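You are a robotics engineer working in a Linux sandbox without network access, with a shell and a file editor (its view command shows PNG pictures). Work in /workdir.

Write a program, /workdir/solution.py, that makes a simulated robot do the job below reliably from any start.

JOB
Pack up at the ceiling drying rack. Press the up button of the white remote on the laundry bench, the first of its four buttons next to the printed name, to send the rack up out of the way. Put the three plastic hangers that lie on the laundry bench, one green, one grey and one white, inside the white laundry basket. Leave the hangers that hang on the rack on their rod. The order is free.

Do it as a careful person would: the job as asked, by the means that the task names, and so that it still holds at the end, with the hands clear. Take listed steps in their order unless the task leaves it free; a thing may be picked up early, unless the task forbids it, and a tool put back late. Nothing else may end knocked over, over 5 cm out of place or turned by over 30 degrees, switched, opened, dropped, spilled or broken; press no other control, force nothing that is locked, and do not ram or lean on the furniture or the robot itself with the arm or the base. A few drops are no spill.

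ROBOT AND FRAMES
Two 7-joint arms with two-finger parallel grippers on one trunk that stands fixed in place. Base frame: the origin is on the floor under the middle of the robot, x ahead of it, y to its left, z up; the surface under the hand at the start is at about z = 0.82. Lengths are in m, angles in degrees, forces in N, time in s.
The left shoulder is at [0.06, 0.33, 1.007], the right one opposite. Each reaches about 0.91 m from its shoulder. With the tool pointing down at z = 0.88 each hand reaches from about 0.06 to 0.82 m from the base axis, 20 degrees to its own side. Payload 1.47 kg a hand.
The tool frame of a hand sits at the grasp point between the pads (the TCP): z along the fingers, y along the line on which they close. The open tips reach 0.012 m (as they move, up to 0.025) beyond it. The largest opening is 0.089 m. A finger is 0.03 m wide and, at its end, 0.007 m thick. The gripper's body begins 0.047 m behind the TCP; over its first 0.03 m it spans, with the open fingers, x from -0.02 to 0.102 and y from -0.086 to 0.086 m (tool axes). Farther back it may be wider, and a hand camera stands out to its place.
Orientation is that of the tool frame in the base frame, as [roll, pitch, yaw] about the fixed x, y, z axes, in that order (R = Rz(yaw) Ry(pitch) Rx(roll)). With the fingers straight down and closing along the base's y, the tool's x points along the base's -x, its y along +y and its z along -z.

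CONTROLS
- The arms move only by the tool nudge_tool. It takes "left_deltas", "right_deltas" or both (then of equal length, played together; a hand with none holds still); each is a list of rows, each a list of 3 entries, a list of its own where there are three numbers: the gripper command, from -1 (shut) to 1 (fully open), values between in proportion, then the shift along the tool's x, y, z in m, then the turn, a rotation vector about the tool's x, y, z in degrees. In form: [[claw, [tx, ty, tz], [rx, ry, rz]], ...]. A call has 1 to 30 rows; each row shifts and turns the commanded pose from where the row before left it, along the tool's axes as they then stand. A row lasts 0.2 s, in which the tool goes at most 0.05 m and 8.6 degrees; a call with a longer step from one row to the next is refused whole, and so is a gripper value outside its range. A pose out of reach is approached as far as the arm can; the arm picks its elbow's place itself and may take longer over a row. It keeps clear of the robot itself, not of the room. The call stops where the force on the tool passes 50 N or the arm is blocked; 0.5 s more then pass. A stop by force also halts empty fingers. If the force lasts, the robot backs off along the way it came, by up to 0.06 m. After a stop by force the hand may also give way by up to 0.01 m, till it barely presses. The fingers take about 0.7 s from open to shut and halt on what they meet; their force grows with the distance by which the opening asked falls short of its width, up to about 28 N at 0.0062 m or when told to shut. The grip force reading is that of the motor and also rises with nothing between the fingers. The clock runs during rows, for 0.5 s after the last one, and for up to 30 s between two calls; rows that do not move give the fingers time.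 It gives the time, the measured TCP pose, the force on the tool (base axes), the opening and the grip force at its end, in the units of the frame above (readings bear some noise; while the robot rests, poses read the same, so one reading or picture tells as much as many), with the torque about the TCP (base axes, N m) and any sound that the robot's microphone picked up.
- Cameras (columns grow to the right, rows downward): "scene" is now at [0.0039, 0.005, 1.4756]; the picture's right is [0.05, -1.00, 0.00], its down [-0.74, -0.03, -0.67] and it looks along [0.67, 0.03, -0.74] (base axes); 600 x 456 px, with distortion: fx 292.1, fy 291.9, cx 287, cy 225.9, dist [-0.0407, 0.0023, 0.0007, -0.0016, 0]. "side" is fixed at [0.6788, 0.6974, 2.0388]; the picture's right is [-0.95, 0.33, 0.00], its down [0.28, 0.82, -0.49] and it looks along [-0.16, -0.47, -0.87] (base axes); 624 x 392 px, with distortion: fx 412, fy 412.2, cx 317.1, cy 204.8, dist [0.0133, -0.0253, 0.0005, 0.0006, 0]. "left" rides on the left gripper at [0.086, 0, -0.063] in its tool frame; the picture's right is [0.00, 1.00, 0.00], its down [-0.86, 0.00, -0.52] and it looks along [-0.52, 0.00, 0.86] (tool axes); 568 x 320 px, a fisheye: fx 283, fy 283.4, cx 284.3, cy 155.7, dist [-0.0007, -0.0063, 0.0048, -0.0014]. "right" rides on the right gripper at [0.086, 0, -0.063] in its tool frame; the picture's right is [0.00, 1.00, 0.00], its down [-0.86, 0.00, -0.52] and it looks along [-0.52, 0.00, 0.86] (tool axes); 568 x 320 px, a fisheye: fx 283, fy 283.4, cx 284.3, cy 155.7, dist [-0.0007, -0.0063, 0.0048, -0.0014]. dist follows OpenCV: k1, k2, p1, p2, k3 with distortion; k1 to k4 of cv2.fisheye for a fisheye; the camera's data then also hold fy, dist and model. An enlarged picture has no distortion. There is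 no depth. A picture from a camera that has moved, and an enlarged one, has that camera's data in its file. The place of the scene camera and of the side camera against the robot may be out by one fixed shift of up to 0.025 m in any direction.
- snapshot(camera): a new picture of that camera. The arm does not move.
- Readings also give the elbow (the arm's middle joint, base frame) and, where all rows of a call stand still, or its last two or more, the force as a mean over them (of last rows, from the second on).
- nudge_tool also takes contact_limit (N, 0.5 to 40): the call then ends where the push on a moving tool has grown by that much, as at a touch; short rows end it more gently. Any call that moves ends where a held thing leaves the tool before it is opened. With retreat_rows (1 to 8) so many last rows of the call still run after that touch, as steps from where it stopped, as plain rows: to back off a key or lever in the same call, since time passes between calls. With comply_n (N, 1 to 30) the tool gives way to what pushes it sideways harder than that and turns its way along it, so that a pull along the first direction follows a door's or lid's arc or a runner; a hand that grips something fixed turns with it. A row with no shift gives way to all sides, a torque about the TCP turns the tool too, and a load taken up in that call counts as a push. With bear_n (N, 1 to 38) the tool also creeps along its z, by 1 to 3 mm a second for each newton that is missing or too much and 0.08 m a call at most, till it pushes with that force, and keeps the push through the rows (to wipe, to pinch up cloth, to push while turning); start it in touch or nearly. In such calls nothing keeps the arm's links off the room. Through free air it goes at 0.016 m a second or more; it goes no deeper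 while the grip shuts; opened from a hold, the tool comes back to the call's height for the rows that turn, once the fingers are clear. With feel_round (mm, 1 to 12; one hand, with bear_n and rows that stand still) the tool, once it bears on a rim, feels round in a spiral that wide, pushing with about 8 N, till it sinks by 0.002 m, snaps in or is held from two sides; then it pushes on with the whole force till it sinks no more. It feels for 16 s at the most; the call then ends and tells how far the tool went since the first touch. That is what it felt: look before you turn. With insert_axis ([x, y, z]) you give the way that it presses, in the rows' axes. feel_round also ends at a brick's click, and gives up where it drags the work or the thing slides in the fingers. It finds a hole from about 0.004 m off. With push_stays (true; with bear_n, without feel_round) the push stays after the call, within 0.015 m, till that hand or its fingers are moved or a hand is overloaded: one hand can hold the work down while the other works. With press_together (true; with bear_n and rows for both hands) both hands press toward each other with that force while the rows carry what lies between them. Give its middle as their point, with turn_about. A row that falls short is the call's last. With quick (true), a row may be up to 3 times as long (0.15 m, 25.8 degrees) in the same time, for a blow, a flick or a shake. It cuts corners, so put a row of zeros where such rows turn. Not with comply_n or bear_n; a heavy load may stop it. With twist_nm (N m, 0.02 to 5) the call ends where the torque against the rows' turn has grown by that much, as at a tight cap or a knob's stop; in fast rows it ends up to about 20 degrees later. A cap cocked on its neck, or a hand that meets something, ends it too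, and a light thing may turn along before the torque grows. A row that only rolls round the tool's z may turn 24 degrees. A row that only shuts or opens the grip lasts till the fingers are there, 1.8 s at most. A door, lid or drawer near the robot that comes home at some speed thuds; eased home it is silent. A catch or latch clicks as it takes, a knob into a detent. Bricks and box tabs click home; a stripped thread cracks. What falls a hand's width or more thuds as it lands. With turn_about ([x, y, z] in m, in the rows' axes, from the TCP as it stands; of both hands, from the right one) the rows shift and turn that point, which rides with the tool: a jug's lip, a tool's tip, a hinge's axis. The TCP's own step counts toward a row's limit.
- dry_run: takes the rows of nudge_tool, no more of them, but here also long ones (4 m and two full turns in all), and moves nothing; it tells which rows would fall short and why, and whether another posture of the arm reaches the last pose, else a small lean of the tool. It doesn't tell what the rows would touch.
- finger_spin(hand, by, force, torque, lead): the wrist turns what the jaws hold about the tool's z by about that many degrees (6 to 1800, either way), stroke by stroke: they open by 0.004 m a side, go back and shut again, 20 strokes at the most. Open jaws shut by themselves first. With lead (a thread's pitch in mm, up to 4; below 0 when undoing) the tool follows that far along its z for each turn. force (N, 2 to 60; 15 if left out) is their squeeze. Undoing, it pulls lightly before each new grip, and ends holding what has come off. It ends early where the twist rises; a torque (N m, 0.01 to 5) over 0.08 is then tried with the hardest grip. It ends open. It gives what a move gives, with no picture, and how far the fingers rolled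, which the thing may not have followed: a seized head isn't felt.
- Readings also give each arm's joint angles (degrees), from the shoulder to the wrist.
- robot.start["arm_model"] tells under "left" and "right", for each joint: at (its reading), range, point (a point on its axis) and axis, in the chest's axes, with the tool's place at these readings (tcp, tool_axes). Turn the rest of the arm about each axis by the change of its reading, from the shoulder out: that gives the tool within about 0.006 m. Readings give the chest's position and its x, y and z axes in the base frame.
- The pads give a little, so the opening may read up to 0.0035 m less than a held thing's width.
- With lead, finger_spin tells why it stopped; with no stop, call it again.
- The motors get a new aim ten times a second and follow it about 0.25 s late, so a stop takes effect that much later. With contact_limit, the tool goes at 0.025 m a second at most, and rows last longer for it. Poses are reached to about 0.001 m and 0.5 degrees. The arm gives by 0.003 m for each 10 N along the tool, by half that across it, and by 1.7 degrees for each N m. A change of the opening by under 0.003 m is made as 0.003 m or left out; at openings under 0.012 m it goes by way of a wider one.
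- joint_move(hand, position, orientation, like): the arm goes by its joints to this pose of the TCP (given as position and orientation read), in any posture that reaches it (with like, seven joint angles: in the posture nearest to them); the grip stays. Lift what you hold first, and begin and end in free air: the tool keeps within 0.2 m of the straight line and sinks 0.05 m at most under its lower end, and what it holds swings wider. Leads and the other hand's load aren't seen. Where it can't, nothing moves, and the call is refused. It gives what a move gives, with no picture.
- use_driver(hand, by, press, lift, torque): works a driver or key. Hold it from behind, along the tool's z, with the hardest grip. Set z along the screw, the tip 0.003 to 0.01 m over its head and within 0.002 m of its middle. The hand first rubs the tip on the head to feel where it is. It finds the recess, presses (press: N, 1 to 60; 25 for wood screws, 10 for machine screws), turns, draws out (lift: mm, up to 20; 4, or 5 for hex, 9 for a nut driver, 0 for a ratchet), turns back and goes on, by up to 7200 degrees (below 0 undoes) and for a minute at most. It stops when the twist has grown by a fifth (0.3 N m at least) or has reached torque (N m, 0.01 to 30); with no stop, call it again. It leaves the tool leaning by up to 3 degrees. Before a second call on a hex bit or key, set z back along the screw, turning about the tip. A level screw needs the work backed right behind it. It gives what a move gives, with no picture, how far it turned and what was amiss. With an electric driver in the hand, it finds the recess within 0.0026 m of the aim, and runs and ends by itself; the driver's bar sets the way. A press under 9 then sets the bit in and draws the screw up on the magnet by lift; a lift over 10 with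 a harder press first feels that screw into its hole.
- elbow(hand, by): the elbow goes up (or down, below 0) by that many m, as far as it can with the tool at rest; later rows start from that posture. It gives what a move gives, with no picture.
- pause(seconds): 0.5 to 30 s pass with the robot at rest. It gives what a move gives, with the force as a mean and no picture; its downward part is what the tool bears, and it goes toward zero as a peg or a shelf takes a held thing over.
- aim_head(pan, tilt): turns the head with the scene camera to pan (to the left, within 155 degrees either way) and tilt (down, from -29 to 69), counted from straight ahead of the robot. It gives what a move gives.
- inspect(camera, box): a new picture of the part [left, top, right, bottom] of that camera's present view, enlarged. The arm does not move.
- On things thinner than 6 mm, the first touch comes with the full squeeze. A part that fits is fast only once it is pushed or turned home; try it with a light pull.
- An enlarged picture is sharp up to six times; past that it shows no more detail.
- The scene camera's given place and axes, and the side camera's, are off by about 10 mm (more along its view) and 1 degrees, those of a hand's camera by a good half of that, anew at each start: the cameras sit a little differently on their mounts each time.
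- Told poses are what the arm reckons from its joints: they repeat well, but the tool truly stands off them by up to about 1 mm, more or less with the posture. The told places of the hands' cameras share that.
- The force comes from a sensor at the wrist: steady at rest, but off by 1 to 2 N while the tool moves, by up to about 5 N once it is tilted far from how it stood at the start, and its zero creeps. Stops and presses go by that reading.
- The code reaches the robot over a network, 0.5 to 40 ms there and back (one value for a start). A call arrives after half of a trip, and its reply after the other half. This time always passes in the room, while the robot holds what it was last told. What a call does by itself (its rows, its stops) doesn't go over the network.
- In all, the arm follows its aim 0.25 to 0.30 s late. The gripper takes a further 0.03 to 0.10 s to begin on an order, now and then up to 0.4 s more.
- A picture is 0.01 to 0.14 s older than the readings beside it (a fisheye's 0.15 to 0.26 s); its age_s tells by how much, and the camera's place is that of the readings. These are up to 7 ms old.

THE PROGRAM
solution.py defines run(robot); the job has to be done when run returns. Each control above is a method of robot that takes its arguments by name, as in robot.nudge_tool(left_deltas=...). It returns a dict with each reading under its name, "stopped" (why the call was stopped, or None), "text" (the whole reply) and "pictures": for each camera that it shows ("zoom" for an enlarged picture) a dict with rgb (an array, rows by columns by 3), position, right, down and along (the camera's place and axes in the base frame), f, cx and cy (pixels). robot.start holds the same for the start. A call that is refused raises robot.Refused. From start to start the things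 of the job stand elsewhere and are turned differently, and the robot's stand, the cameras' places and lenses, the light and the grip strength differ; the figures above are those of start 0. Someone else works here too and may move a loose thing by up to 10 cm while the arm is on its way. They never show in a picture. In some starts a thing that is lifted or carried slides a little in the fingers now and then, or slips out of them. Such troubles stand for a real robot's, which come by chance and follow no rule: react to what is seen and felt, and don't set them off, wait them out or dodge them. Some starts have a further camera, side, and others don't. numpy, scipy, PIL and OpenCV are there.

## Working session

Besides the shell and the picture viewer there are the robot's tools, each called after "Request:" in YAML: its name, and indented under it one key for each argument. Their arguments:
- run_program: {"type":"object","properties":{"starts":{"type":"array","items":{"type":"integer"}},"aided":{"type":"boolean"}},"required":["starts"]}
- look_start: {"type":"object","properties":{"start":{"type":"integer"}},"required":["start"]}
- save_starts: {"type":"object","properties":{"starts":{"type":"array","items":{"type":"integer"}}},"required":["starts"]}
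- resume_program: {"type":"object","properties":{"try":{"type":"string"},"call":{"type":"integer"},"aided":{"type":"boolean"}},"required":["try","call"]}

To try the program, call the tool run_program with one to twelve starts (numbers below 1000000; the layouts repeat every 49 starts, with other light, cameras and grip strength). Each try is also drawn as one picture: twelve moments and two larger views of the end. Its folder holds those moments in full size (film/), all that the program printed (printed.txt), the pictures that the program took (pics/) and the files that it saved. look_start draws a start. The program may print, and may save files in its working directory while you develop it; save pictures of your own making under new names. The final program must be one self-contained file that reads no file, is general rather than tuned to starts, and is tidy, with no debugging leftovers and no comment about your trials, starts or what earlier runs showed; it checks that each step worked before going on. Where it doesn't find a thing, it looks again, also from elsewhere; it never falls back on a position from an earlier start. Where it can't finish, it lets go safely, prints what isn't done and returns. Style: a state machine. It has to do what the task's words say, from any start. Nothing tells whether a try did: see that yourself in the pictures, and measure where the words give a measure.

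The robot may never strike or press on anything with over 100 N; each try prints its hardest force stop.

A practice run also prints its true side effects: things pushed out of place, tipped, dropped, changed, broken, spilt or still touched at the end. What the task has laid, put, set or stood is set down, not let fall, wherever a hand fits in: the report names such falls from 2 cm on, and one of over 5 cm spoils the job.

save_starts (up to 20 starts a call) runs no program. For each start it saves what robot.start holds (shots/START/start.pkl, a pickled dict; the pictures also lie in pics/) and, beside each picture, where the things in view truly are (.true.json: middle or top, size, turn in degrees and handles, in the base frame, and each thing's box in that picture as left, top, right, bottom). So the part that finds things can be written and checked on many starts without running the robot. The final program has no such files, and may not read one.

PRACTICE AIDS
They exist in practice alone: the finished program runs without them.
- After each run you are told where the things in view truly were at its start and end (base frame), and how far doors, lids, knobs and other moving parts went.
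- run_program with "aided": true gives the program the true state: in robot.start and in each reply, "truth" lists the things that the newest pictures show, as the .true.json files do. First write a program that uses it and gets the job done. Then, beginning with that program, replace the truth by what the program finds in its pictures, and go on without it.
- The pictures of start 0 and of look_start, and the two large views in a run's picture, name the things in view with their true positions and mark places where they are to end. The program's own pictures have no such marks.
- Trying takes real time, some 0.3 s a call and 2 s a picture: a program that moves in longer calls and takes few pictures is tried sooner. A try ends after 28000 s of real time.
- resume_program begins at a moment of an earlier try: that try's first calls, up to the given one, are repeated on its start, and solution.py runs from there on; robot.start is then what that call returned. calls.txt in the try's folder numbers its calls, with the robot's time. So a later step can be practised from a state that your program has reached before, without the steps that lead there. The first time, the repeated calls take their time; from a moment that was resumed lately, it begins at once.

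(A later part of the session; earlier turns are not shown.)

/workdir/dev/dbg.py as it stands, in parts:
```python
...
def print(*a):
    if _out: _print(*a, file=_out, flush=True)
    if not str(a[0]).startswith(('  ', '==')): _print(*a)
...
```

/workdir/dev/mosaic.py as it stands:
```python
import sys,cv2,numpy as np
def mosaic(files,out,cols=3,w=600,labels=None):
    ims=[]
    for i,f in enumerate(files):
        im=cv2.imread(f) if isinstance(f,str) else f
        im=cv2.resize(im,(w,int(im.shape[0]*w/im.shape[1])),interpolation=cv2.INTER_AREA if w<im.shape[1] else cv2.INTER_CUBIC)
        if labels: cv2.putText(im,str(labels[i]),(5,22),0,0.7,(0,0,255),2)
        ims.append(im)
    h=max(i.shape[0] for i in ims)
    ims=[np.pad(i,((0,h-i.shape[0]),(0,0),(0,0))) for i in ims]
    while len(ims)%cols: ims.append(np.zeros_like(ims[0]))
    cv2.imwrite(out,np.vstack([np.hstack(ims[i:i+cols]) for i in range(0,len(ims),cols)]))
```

Request:
run_program:
  starts: [132,133,134,135,136,137,138,139,140,141,142,143]

```text
start 132: the program ran to its end; ended at 207 s after 118 calls; force stops 0; side effects: none; picture: runs/026_start132/film.png
truly, at the start (base frame, m): rack up button middle [0.697, 0.31, 0.836], slid to -0.0 (shut 0.0, open 0.002); plastic hanger middle [0.487, -0.436, 0.823], turned -88.0 degrees; laundry basket middle [0.534, -0.004, 0.955], turned 2.0 degrees; plastic hanger middle [0.716, -0.417, 0.823], turned -88.0 degrees; plastic hanger middle [0.486, 0.425, 0.823], turned -88.0 degrees
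truly, at the end (base frame, m): rack up button middle [0.696, 0.311, 0.836], slid to -0.0 (shut 0.0, open 0.002); plastic hanger middle [0.539, -0.016, 0.834], turned -178.0 degrees; laundry basket middle [0.534, -0.004, 0.955], turned 2.0 degrees; plastic hanger middle [0.542, -0.017, 0.84], turned -178.0 degrees; plastic hanger middle [0.532, 0.017, 0.827], turned 5.0 degrees; rack light button middle [0.621, 0.308, 0.836], slid to -0.0 (shut 0.0, open 0.002); rack down button middle [0.646, 0.309, 0.836], slid to -0.0 (shut 0.0, open 0.002); rack stop button middle [0.671, 0.31, 0.836], slid to -0.0 (shut 0.0, open 0.002); drying rack remote middle [0.662, 0.302, 0.827], turned -88.0 degrees
truly, parts that move: rack up button slides from 0 (shut) to 2 (open) mm: -0 at the start, -0 to 1.5 on the way, -0 at the end; rack light button slides from 0 (shut) to 2 (open) mm: -0 at the start, -0 to -0 on the way, -0 at the end; rack down button slides from 0 (shut) to 2 (open) mm: -0 at the start, -0 to -0 on the way, -0 at the end; rack stop button slides from 0 (shut) to 2 (open) mm: -0 at the start, -0 to -0 on the way, -0 at the end; fan swing button slides from 0 (shut) to 2 (open) mm: -0 at the start, -0 to -0 on the way, -0 at the end; fan speed button slides from 0 (shut) to 2 (open) mm: -0 at the start, -0 to -0 on the way, -0 at the end; fan remote power button slides from 0 (shut) to 2 (open) mm: -0 at the start, -0 to -0 on the way, -0 at the end; peg jaw turns from 0 (shut) to 16 (open) degrees: -0 at the start, -0 to -0 on the way, -0 at the end
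The rack is up and the hangers lie in the basket.

start 133: the program ran to its end; ended at 202 s after 118 calls; force stops 0; side effects: none; picture: runs/026_start133/film.png
truly, at the start (base frame, m): rack up button middle [0.726, 0.358, 0.836], slid to -0.0 (shut 0.0, open 0.002); plastic hanger middle [0.533, -0.393, 0.823], turned -87.0 degrees; laundry basket middle [0.571, 0.04, 0.955], turned 3.0 degrees; plastic hanger middle [0.762, -0.37, 0.823], turned -87.0 degrees; plastic hanger middle [0.513, 0.467, 0.823], turned -87.0 degrees
truly, at the end (base frame, m): rack up button middle [0.725, 0.357, 0.836], slid to -0.0 (shut 0.0, open 0.002); plastic hanger middle [0.578, 0.024, 0.833], turned -178.0 degrees; laundry basket middle [0.571, 0.04, 0.955], turned 3.0 degrees; plastic hanger middle [0.574, 0.052, 0.84], turned 4.0 degrees; plastic hanger middle [0.566, 0.045, 0.827], turned 2.0 degrees; rack light button middle [0.65, 0.353, 0.836], slid to -0.0 (shut 0.0, open 0.002); rack down button middle [0.675, 0.355, 0.836], slid to -0.0 (shut 0.0, open 0.002); rack stop button middle [0.7, 0.356, 0.836], slid to -0.0 (shut 0.0, open 0.002); drying rack remote middle [0.692, 0.347, 0.827], turned -87.0 degrees
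truly, parts that move: rack up button slides from 0 (shut) to 2 (open) mm: -0 at the start, -0 to 1.5 on the way, -0 at the end; rack stop button slides from 0 (shut) to 2 (open) mm: -0 at the start, -0 to -0 on the way, -0 at the end; rack down button slides from 0 (shut) to 2 (open) mm: -0 at the start, -0 to -0 on the way, -0 at the end; rack light button slides from 0 (shut) to 2 (open) mm: -0 at the start, -0 to -0 on the way, -0 at the end; fan swing button slides from 0 (shut) to 2 (open) mm: -0 at the start, -0 to -0 on the way, -0 at the end; fan speed button slides from 0 (shut) to 2 (open) mm: -0 at the start, -0 to -0 on the way, -0 at the end; fan remote power button slides from 0 (shut) to 2 (open) mm: -0 at the start, -0 to -0 on the way, -0 at the end; peg jaw turns from 0 (shut) to 16 (open) degrees: -0 at the start, -0 to -0 on the way, -0 at the end
The rack is up and the hangers lie in the basket.

start 134: the simulator could not run this start; take another

start 135: the program ran to its end; ended at 210 s after 121 calls; force stops 0; side effects: none; picture: runs/026_start135/film.png
truly, at the start (base frame, m): rack up button middle [0.747, 0.322, 0.836], slid to -0.0 (shut 0.0, open 0.002); plastic hanger middle [0.482, -0.407, 0.823], turned -92.0 degrees; laundry basket middle [0.561, 0.021, 0.955], turned -2.0 degrees; plastic hanger middle [0.712, -0.405, 0.823], turned -92.0 degrees; plastic hanger middle [0.545, 0.452, 0.823], turned -92.0 degrees
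truly, at the end (base frame, m): rack up button middle [0.747, 0.322, 0.836], slid to -0.0 (shut 0.0, open 0.002); plastic hanger middle [0.566, 0.005, 0.834], turned 177.0 degrees; laundry basket middle [0.561, 0.021, 0.955], turned -2.0 degrees; plastic hanger middle [0.568, 0.004, 0.84], turned 177.0 degrees; plastic hanger middle [0.564, 0.024, 0.827], turned -4.0 degrees; rack light button middle [0.672, 0.325, 0.836], slid to -0.0 (shut 0.0, open 0.002); rack down button middle [0.697, 0.324, 0.836], slid to -0.0 (shut 0.0, open 0.002)
truly, parts that move: rack up button slides from 0 (shut) to 2 (open) mm: -0 at the start, -0 to 1.5 on the way, -0 at the end; rack stop button slides from 0 (shut) to 2 (open) mm: -0 at the start, -0 to -0 on the way, -0 at the end; rack down button slides from 0 (shut) to 2 (open) mm: -0 at the start, -0 to -0 on the way, -0 at the end; rack light button slides from 0 (shut) to 2 (open) mm: -0 at the start, -0 to -0 on the way, -0 at the end; fan swing button slides from 0 (shut) to 2 (open) mm: -0 at the start, -0 to -0 on the way, -0 at the end; fan speed button slides from 0 (shut) to 2 (open) mm: -0 at the start, -0 to -0 on the way, -0 at the end; fan remote power button slides from 0 (shut) to 2 (open) mm: -0 at the start, -0 to -0 on the way, -0 at the end; peg jaw turns from 0 (shut) to 16 (open) degrees: -0 at the start, -0 to -0 on the way, -0 at the end
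The rack is up and the hangers lie in the basket.

start 136: the program ran to its end; ended at 204 s after 118 calls; force stops 0; side effects: none; picture: runs/026_start136/film.png
truly, at the start (base frame, m): rack up button middle [0.743, 0.295, 0.836], slid to -0.0 (shut 0.0, open 0.002); plastic hanger middle [0.525, -0.449, 0.823], turned -89.0 degrees; laundry basket middle [0.577, -0.017, 0.955], turned 1.0 degrees; plastic hanger middle [0.755, -0.433, 0.823], turned -89.0 degrees; plastic hanger middle [0.533, 0.412, 0.823], turned -89.0 degrees
truly, at the end (base frame, m): rack up button middle [0.742, 0.295, 0.836], slid to -0.0 (shut 0.0, open 0.002); plastic hanger middle [0.57, -0.034, 0.833], turned -179.0 degrees; laundry basket middle [0.577, -0.017, 0.955], turned 1.0 degrees; plastic hanger middle [0.573, -0.009, 0.84], turned 2.0 degrees; plastic hanger middle [0.575, -0.005, 0.827], turned 4.0 degrees; rack light button middle [0.667, 0.293, 0.836], slid to -0.0 (shut 0.0, open 0.002); rack down button middle [0.692, 0.294, 0.836], slid to -0.0 (shut 0.0, open 0.002)
truly, parts that move: rack up button slides from 0 (shut) to 2 (open) mm: -0 at the start, -0 to 1.5 on the way, -0 at the end; rack light button slides from 0 (shut) to 2 (open) mm: -0 at the start, -0 to -0 on the way, -0 at the end; rack stop button slides from 0 (shut) to 2 (open) mm: -0 at the start, -0 to -0 on the way, -0 at the end; rack down button slides from 0 (shut) to 2 (open) mm: -0 at the start, -0 to -0 on the way, -0 at the end; fan swing button slides from 0 (shut) to 2 (open) mm: -0 at the start, -0 to -0 on the way, -0 at the end; fan speed button slides from 0 (shut) to 2 (open) mm: -0 at the start, -0 to -0 on the way, -0 at the end; fan remote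 power button slides from 0 (shut) to 2 (open) mm: -0 at the start, -0 to -0 on the way, -0 at the end; peg jaw turns from 0 (shut) to 16 (open) degrees: -0 at the start, -0 to -0 on the way, -0 at the end
The rack is up and the hangers lie in the basket.

start 137: the program ran to its end; ended at 213 s after 119 calls; force stops 0; side effects: none; picture: runs/026_start137/film.png
truly, at the start (base frame, m): rack up button middle [0.664, 0.383, 0.836], slid to -0.0 (shut 0.0, open 0.002); plastic hanger middle [0.495, -0.374, 0.823], turned -85.0 degrees; laundry basket middle [0.518, 0.06, 0.955], turned 5.0 degrees; plastic hanger middle [0.723, -0.343, 0.823], turned -85.0 degrees; plastic hanger middle [0.447, 0.485, 0.823], turned -85.0 degrees
truly, at the end (base frame, m): rack up button middle [0.662, 0.383, 0.836], slid to -0.0 (shut 0.0, open 0.002); plastic hanger middle [0.516, 0.045, 0.834], turned -176.0 degrees; laundry basket middle [0.518, 0.06, 0.955], turned 5.0 degrees; plastic hanger middle [0.517, 0.045, 0.84], turned -176.0 degrees; plastic hanger middle [0.503, 0.077, 0.827], turned 9.0 degrees; rack light button middle [0.587, 0.376, 0.836], slid to -0.0 (shut 0.0, open 0.002); rack down button middle [0.612, 0.378, 0.836], slid to -0.0 (shut 0.0, open 0.002); rack stop button middle [0.637, 0.38, 0.836], slid to -0.0 (shut 0.0, open 0.002); drying rack remote middle [0.629, 0.371, 0.827], turned -85.0 degrees
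truly, parts that move: rack up button slides from 0 (shut) to 2 (open) mm: -0 at the start, -0 to 1.5 on the way, -0 at the end; rack light button slides from 0 (shut) to 2 (open) mm: -0 at the start, -0 to -0 on the way, -0 at the end; rack down button slides from 0 (shut) to 2 (open) mm: -0 at the start, -0 to -0 on the way, -0 at the end; rack stop button slides from 0 (shut) to 2 (open) mm: -0 at the start, -0 to -0 on the way, -0 at the end; fan swing button slides from 0 (shut) to 2 (open) mm: -0 at the start, -0 to -0 on the way, -0 at the end; fan speed button slides from 0 (shut) to 2 (open) mm: -0 at the start, -0 to -0 on the way, -0 at the end; fan remote power button slides from 0 (shut) to 2 (open) mm: -0 at the start, -0 to -0 on the way, -0 at the end; peg jaw turns from 0 (shut) to 16 (open) degrees: -0 at the start, -0 to -0 on the way, -0 at the end
The rack is up and the hangers lie in the basket.

start 138: the program ran to its end; ended at 209 s after 118 calls; force stops 0; side effects: none; picture: runs/026_start138/film.png
truly, at the start (base frame, m): rack up button middle [0.761, 0.321, 0.836], slid to -0.0 (shut 0.0, open 0.002); plastic hanger middle [0.5, -0.409, 0.823], turned -92.0 degrees; laundry basket middle [0.577, 0.019, 0.955], turned -2.0 degrees; plastic hanger middle [0.731, -0.406, 0.823], turned -92.0 degrees; plastic hanger middle [0.558, 0.45, 0.823], turned -92.0 degrees
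truly, at the end (base frame, m): rack up button middle [0.759, 0.321, 0.836], slid to -0.0 (shut 0.0, open 0.002); plastic hanger middle [0.58, 0.007, 0.834], turned 176.0 degrees; laundry basket middle [0.577, 0.019, 0.955], turned -2.0 degrees; plastic hanger middle [0.58, 0.01, 0.84], turned 177.0 degrees; plastic hanger middle [0.577, 0.038, 0.827], turned -1.0 degrees; rack light button middle [0.684, 0.324, 0.836], slid to -0.0 (shut 0.0, open 0.002); rack down button middle [0.709, 0.323, 0.836], slid to -0.0 (shut 0.0, open 0.002)
truly, parts that move: rack up button slides from 0 (shut) to 2 (open) mm: -0 at the start, -0 to 1.5 on the way, -0 at the end; rack light button slides from 0 (shut) to 2 (open) mm: -0 at the start, -0 to -0 on the way, -0 at the end; rack down button slides from 0 (shut) to 2 (open) mm: -0 at the start, -0 to -0 on the way, -0 at the end; rack stop button slides from 0 (shut) to 2 (open) mm: -0 at the start, -0 to -0 on the way, -0 at the end; fan swing button slides from 0 (shut) to 2 (open) mm: -0 at the start, -0 to -0 on the way, -0 at the end; fan speed button slides from 0 (shut) to 2 (open) mm: -0 at the start, -0 to -0 on the way, -0 at the end; fan remote power button slides from 0 (shut) to 2 (open) mm: -0 at the start, -0 to -0 on the way, -0 at the end; peg jaw turns from 0 (shut) to 16 (open) degrees: -0 at the start, -0 to -0 on the way, -0 at the end
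The rack is up and the hangers lie in the basket.

start 139: the program ran to its end; ended at 206 s after 118 calls; force stops 0; side effects: none; picture: runs/026_start139/film.png
truly, at the start (base frame, m): rack up button middle [0.745, 0.294, 0.836], slid to -0.0 (shut 0.0, open 0.002); plastic hanger middle [0.523, -0.449, 0.823], turned -89.0 degrees; laundry basket middle [0.577, -0.018, 0.955], turned 1.0 degrees; plastic hanger middle [0.752, -0.434, 0.823], turned -89.0 degrees; plastic hanger middle [0.536, 0.412, 0.823], turned -89.0 degrees
truly, at the end (base frame, m): rack up button middle [0.745, 0.293, 0.836], slid to -0.0 (shut 0.0, open 0.002); plastic hanger middle [0.577, -0.032, 0.833], turned 178.0 degrees; laundry basket middle [0.577, -0.018, 0.955], turned 1.0 degrees; plastic hanger middle [0.579, -0.004, 0.84], turned 1.0 degrees; plastic hanger middle [0.559, -0.001, 0.827], turned 3.0 degrees; rack light button middle [0.67, 0.291, 0.836], slid to -0.0 (shut 0.0, open 0.002); rack down button middle [0.695, 0.292, 0.836], slid to -0.0 (shut 0.0, open 0.002)
truly, parts that move: rack up button slides from 0 (shut) to 2 (open) mm: -0 at the start, -0 to 1.5 on the way, -0 at the end; rack stop button slides from 0 (shut) to 2 (open) mm: -0 at the start, -0 to -0 on the way, -0 at the end; rack down button slides from 0 (shut) to 2 (open) mm: -0 at the start, -0 to -0 on the way, -0 at the end; rack light button slides from 0 (shut) to 2 (open) mm: -0 at the start, -0 to -0 on the way, -0 at the end; fan swing button slides from 0 (shut) to 2 (open) mm: -0 at the start, -0 to -0 on the way, -0 at the end; fan speed button slides from 0 (shut) to 2 (open) mm: -0 at the start, -0 to -0 on the way, -0 at the end; fan remote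 power button slides from 0 (shut) to 2 (open) mm: -0 at the start, -0 to -0 on the way, -0 at the end; peg jaw turns from 0 (shut) to 16 (open) degrees: -0 at the start, -0 to -0 on the way, -0 at the end
The rack is up and the hangers lie in the basket.

start 140: the program ran to its end; ended at 210 s after 118 calls; force stops 0; side effects: none; picture: runs/026_start140/film.png
truly, at the start (base frame, m): rack up button middle [0.693, 0.272, 0.836], slid to -0.0 (shut 0.0, open 0.002); plastic hanger middle [0.435, -0.459, 0.823], turned -92.0 degrees; laundry basket middle [0.51, -0.031, 0.955], turned -2.0 degrees; plastic hanger middle [0.666, -0.455, 0.823], turned -92.0 degrees; plastic hanger middle [0.49, 0.4, 0.823], turned -92.0 degrees
truly, at the end (base frame, m): rack up button middle [0.692, 0.272, 0.836], slid to -0.0 (shut 0.0, open 0.002); plastic hanger middle [0.511, -0.047, 0.834], turned -178.0 degrees; laundry basket middle [0.51, -0.031, 0.955], turned -2.0 degrees; plastic hanger middle [0.513, -0.049, 0.84], turned -177.0 degrees; plastic hanger middle [0.521, -0.019, 0.827], turned -2.0 degrees; rack light button middle [0.617, 0.275, 0.836], slid to -0.0 (shut 0.0, open 0.002); rack down button middle [0.642, 0.274, 0.836], slid to -0.0 (shut 0.0, open 0.002); peg jaw middle [0.679, -0.628, 0.825], turned to -0.0 degrees (shut 0.0, open 16.0); clothes peg middle [0.672, -0.634, 0.825], turned -17.0 degrees; rack stop button middle [0.667, 0.273, 0.836], slid to -0.0 (shut 0.0, open 0.002)
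truly, parts that move: rack up button slides from 0 (shut) to 2 (open) mm: -0 at the start, -0 to 1.5 on the way, -0 at the end; rack light button slides from 0 (shut) to 2 (open) mm: -0 at the start, -0 to -0 on the way, -0 at the end; rack down button slides from 0 (shut) to 2 (open) mm: -0 at the start, -0 to -0 on the way, -0 at the end; rack stop button slides from 0 (shut) to 2 (open) mm: -0 at the start, -0 to -0 on the way, -0 at the end; peg jaw turns from 0 (shut) to 16 (open) degrees: -0 at the start, -0 to -0 on the way, -0 at the end; fan swing button slides from 0 (shut) to 2 (open) mm: -0 at the start, -0 to -0 on the way, -0 at the end; fan speed button slides from 0 (shut) to 2 (open) mm: -0 at the start, -0 to -0 on the way, -0 at the end; fan remote power button slides from 0 (shut) to 2 (open) mm: -0 at the start, -0 to -0 on the way, -0 at the end
The rack is up and the hangers lie in the basket.

start 141: the program ran to its end; ended at 207 s after 118 calls; force stops 0; side effects: none; picture: runs/026_start141/film.png
truly, at the start (base frame, m): rack up button middle [0.73, 0.266, 0.836], slid to -0.0 (shut 0.0, open 0.002); plastic hanger middle [0.432, -0.449, 0.823], turned -95.0 degrees; laundry basket middle [0.531, -0.026, 0.955], turned -5.0 degrees; plastic hanger middle [0.662, -0.459, 0.823], turned -95.0 degrees; plastic hanger middle [0.535, 0.405, 0.823], turned -95.0 degrees
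truly, at the end (base frame, m): rack up button middle [0.729, 0.266, 0.836], slid to -0.0 (shut 0.0, open 0.002); plastic hanger middle [0.539, -0.043, 0.834], turned 175.0 degrees; laundry basket middle [0.531, -0.026, 0.955], turned -5.0 degrees; plastic hanger middle [0.545, -0.043, 0.84], turned 175.0 degrees; plastic hanger middle [0.53, -0.01, 0.827], turned -4.0 degrees; peg jaw middle [0.666, -0.632, 0.825], turned to -0.0 degrees (shut 0.0, open 16.0); rack light button middle [0.654, 0.272, 0.836], slid to -0.0 (shut 0.0, open 0.002); clothes peg middle [0.659, -0.637, 0.825], turned -20.0 degrees
truly, parts that move: rack up button slides from 0 (shut) to 2 (open) mm: -0 at the start, -0 to 1.5 on the way, -0 at the end; rack light button slides from 0 (shut) to 2 (open) mm: -0 at the start, -0 to -0 on the way, -0 at the end; peg jaw turns from 0 (shut) to 16 (open) degrees: -0 at the start, -0 to -0 on the way, -0 at the end; rack stop button slides from 0 (shut) to 2 (open) mm: -0 at the start, -0 to -0 on the way, -0 at the end; rack down button slides from 0 (shut) to 2 (open) mm: -0 at the start, -0 to -0 on the way, -0 at the end; fan swing button slides from 0 (shut) to 2 (open) mm: -0 at the start, -0 to -0 on the way, -0 at the end; fan speed button slides from 0 (shut) to 2 (open) mm: -0 at the start, -0 to -0 on the way, -0 at the end; fan remote power button slides from 0 (shut) to 2 (open) mm: -0 at the start, -0 to -0 on the way, -0 at the end
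The rack is up and the hangers lie in the basket.

start 142: the program ran to its end; ended at 212 s after 118 calls; force stops 0; side effects: none; picture: runs/026_start142/film.png
truly, at the start (base frame, m): rack up button middle [0.688, 0.327, 0.836], slid to -0.0 (shut 0.0, open 0.002); plastic hanger middle [0.488, -0.422, 0.823], turned -87.0 degrees; laundry basket middle [0.53, 0.011, 0.955], turned 3.0 degrees; plastic hanger middle [0.718, -0.4, 0.823], turned -87.0 degrees; plastic hanger middle [0.475, 0.439, 0.823], turned -87.0 degrees
truly, at the end (base frame, m): rack up button middle [0.687, 0.327, 0.836], slid to -0.0 (shut 0.0, open 0.002); plastic hanger middle [0.531, -0.007, 0.834], turned -179.0 degrees; laundry basket middle [0.53, 0.011, 0.955], turned 3.0 degrees; plastic hanger middle [0.54, -0.008, 0.84], turned -179.0 degrees; plastic hanger middle [0.532, 0.022, 0.827], turned 0.0 degrees; rack light button middle [0.612, 0.324, 0.836], slid to -0.0 (shut 0.0, open 0.002); rack down button middle [0.637, 0.325, 0.836], slid to -0.0 (shut 0.0, open 0.002); rack stop button middle [0.662, 0.326, 0.836], slid to -0.0 (shut 0.0, open 0.002); drying rack remote middle [0.654, 0.318, 0.827], turned -87.0 degrees
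truly, parts that move: rack up button slides from 0 (shut) to 2 (open) mm: -0 at the start, -0 to 1.5 on the way, -0 at the end; rack light button slides from 0 (shut) to 2 (open) mm: -0 at the start, -0 to -0 on the way, -0 at the end; rack down button slides from 0 (shut) to 2 (open) mm: -0 at the start, -0 to -0 on the way, -0 at the end; rack stop button slides from 0 (shut) to 2 (open) mm: -0 at the start, -0 to -0 on the way, -0 at the end; fan swing button slides from 0 (shut) to 2 (open) mm: -0 at the start, -0 to -0 on the way, -0 at the end; fan speed button slides from 0 (shut) to 2 (open) mm: -0 at the start, -0 to -0 on the way, -0 at the end; fan remote power button slides from 0 (shut) to 2 (open) mm: -0 at the start, -0 to -0 on the way, -0 at the end; peg jaw turns from 0 (shut) to 16 (open) degrees: -0 at the start, -0 to -0 on the way, -0 at the end
The rack is up and the hangers lie in the basket.

start 143: the program ran to its end; ended at 208 s after 118 calls; force stops 0; side effects: none; picture: runs/026_start143/film.png
truly, at the start (base frame, m): plastic hanger middle [0.467, -0.45, 0.823], turned -91.0 degrees; laundry basket middle [0.533, -0.021, 0.955], turned -1.0 degrees; plastic hanger middle [0.697, -0.443, 0.823], turned -91.0 degrees; plastic hanger middle [0.504, 0.409, 0.823], turned -91.0 degrees
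truly, at the end (base frame, m): rack up button middle [0.71, 0.285, 0.836], slid to -0.0 (shut 0.0, open 0.002); plastic hanger middle [0.531, -0.038, 0.834], turned 179.0 degrees; laundry basket middle [0.533, -0.021, 0.955], turned -1.0 degrees; plastic hanger middle [0.535, -0.035, 0.84], turned 180.0 degrees; plastic hanger middle [0.527, -0.008, 0.827], turned 1.0 degrees; rack light button middle [0.635, 0.286, 0.836], slid to -0.0 (shut 0.0, open 0.002); rack down button middle [0.66, 0.286, 0.836], slid to -0.0 (shut 0.0, open 0.002); rack stop button middle [0.685, 0.285, 0.836], slid to -0.0 (shut 0.0, open 0.002)
truly, parts that move: rack up button slides from 0 (shut) to 2 (open) mm: -0 at the start, -0 to 1.5 on the way, -0 at the end; rack stop button slides from 0 (shut) to 2 (open) mm: -0 at the start, -0 to -0 on the way, -0 at the end; rack down button slides from 0 (shut) to 2 (open) mm: -0 at the start, -0 to -0 on the way, -0 at the end; rack light button slides from 0 (shut) to 2 (open) mm: -0 at the start, -0 to -0 on the way, -0 at the end; fan swing button slides from 0 (shut) to 2 (open) mm: -0 at the start, -0 to -0 on the way, -0 at the end; fan speed button slides from 0 (shut) to 2 (open) mm: -0 at the start, -0 to -0 on the way, -0 at the end; fan remote power button slides from 0 (shut) to 2 (open) mm: -0 at the start, -0 to -0 on the way, -0 at the end; peg jaw turns from 0 (shut) to 16 (open) degrees: -0 at the start, -0 to -0 on the way, -0 at the end
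The rack is up and the hangers lie in the basket.
```

```bash
cd /workdir/dev; md5sum ../solution.py ../runs/026_start143/solution.py; python - <<'E'
from mosaic import mosaic
import glob,os
fs=[];lab=[]
for d in sorted(glob.glob('/workdir/runs/026_start*')):
    p=sorted(glob.glob(d+'/pics/*_scene.png'))
    if not p: continue
    fs.append(p[-1]); lab.append(d[-3:])
mosaic(fs,'m1.png',cols=4,w=340,labels=lab)
E
for n in 135 136; do ls ../runs/026_start$n/pics | grep png | sed 's/.png//' | tr '\n' ' '; echo; done
```

```text
67a909a36299f2dd5a3a96d13ce8fe26  ../solution.py
67a909a36299f2dd5a3a96d13ce8fe26  ../runs/026_start143/solution.py
000_left 000_right 000_scene 000_side 004_left 005_right 012_scene 016_scene 017_left 021_left 023_left 031_scene 034_scene 037_scene 040_scene 042_scene 043_left 046_scene 047_left 053_left 057_scene 058_left 061_scene 062_left 070_scene 071_left 073_scene 074_left 075_right 078_scene 079_right 085_right 088_scene 089_right 091_scene 092_right 099_scene 100_right 102_scene 103_left 104_right 106_scene 107_right 109_scene 110_right 115_right 119_scene 120_right 122_scene 123_right 130_scene 131_right 133_scene 134_left 135_right 136_scene 138_scene 140_scene 
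000_left 000_right 000_scene 000_side 004_left 005_right 012_scene 016_scene 017_left 021_left 023_left 031_scene 034_scene 037_scene 040_scene 042_scene 043_left 046_scene 047_left 053_left 057_scene 058_left 061_scene 062_left 069_scene 070_left 072_scene 073_left 074_right 077_scene 078_right 084_right 087_scene 088_right 090_scene 091_right 098_scene 099_right 101_scene 102_left 103_right 105_scene 106_right 111_right 115_scene 116_right 118_scene 119_right 126_scene 127_right 129_scene 130_left 131_right 132_scene 134_scene 136_scene 
```

View /workdir/dev/m1.png

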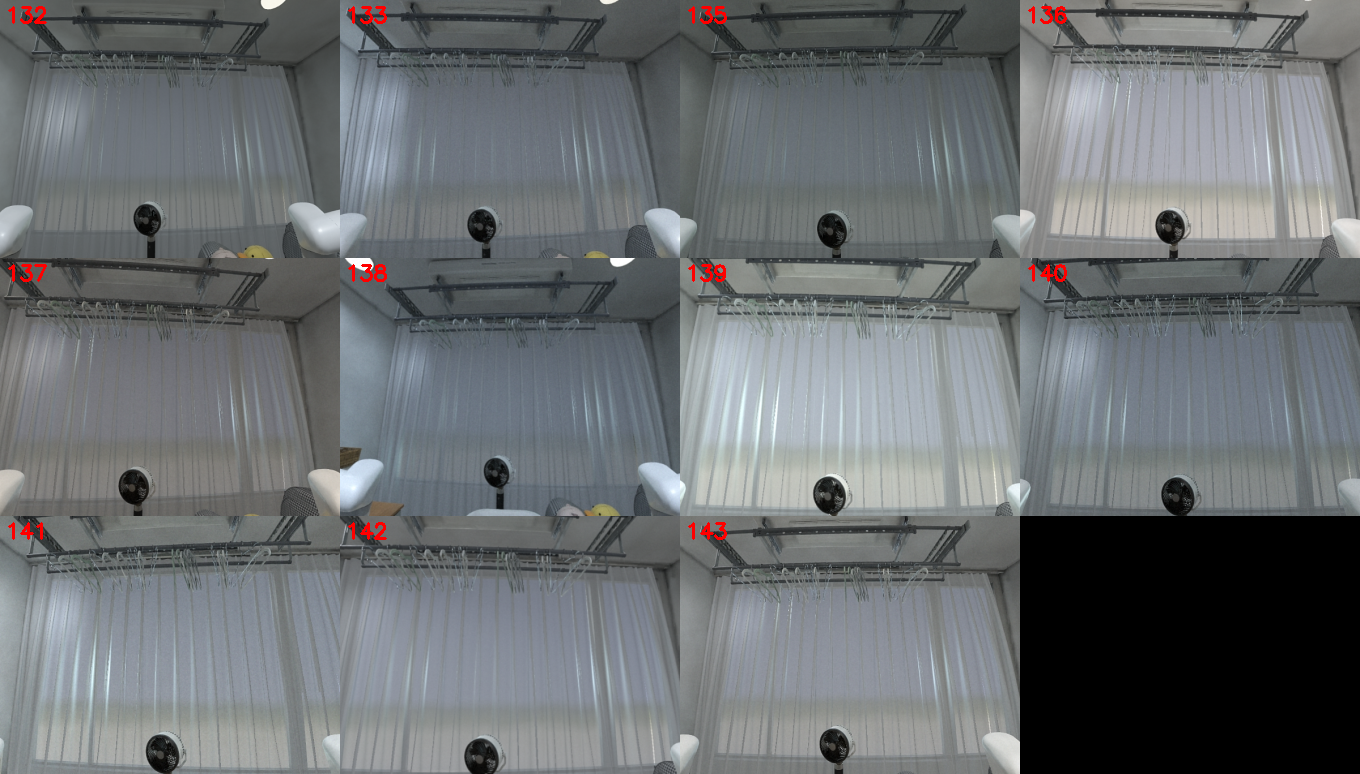

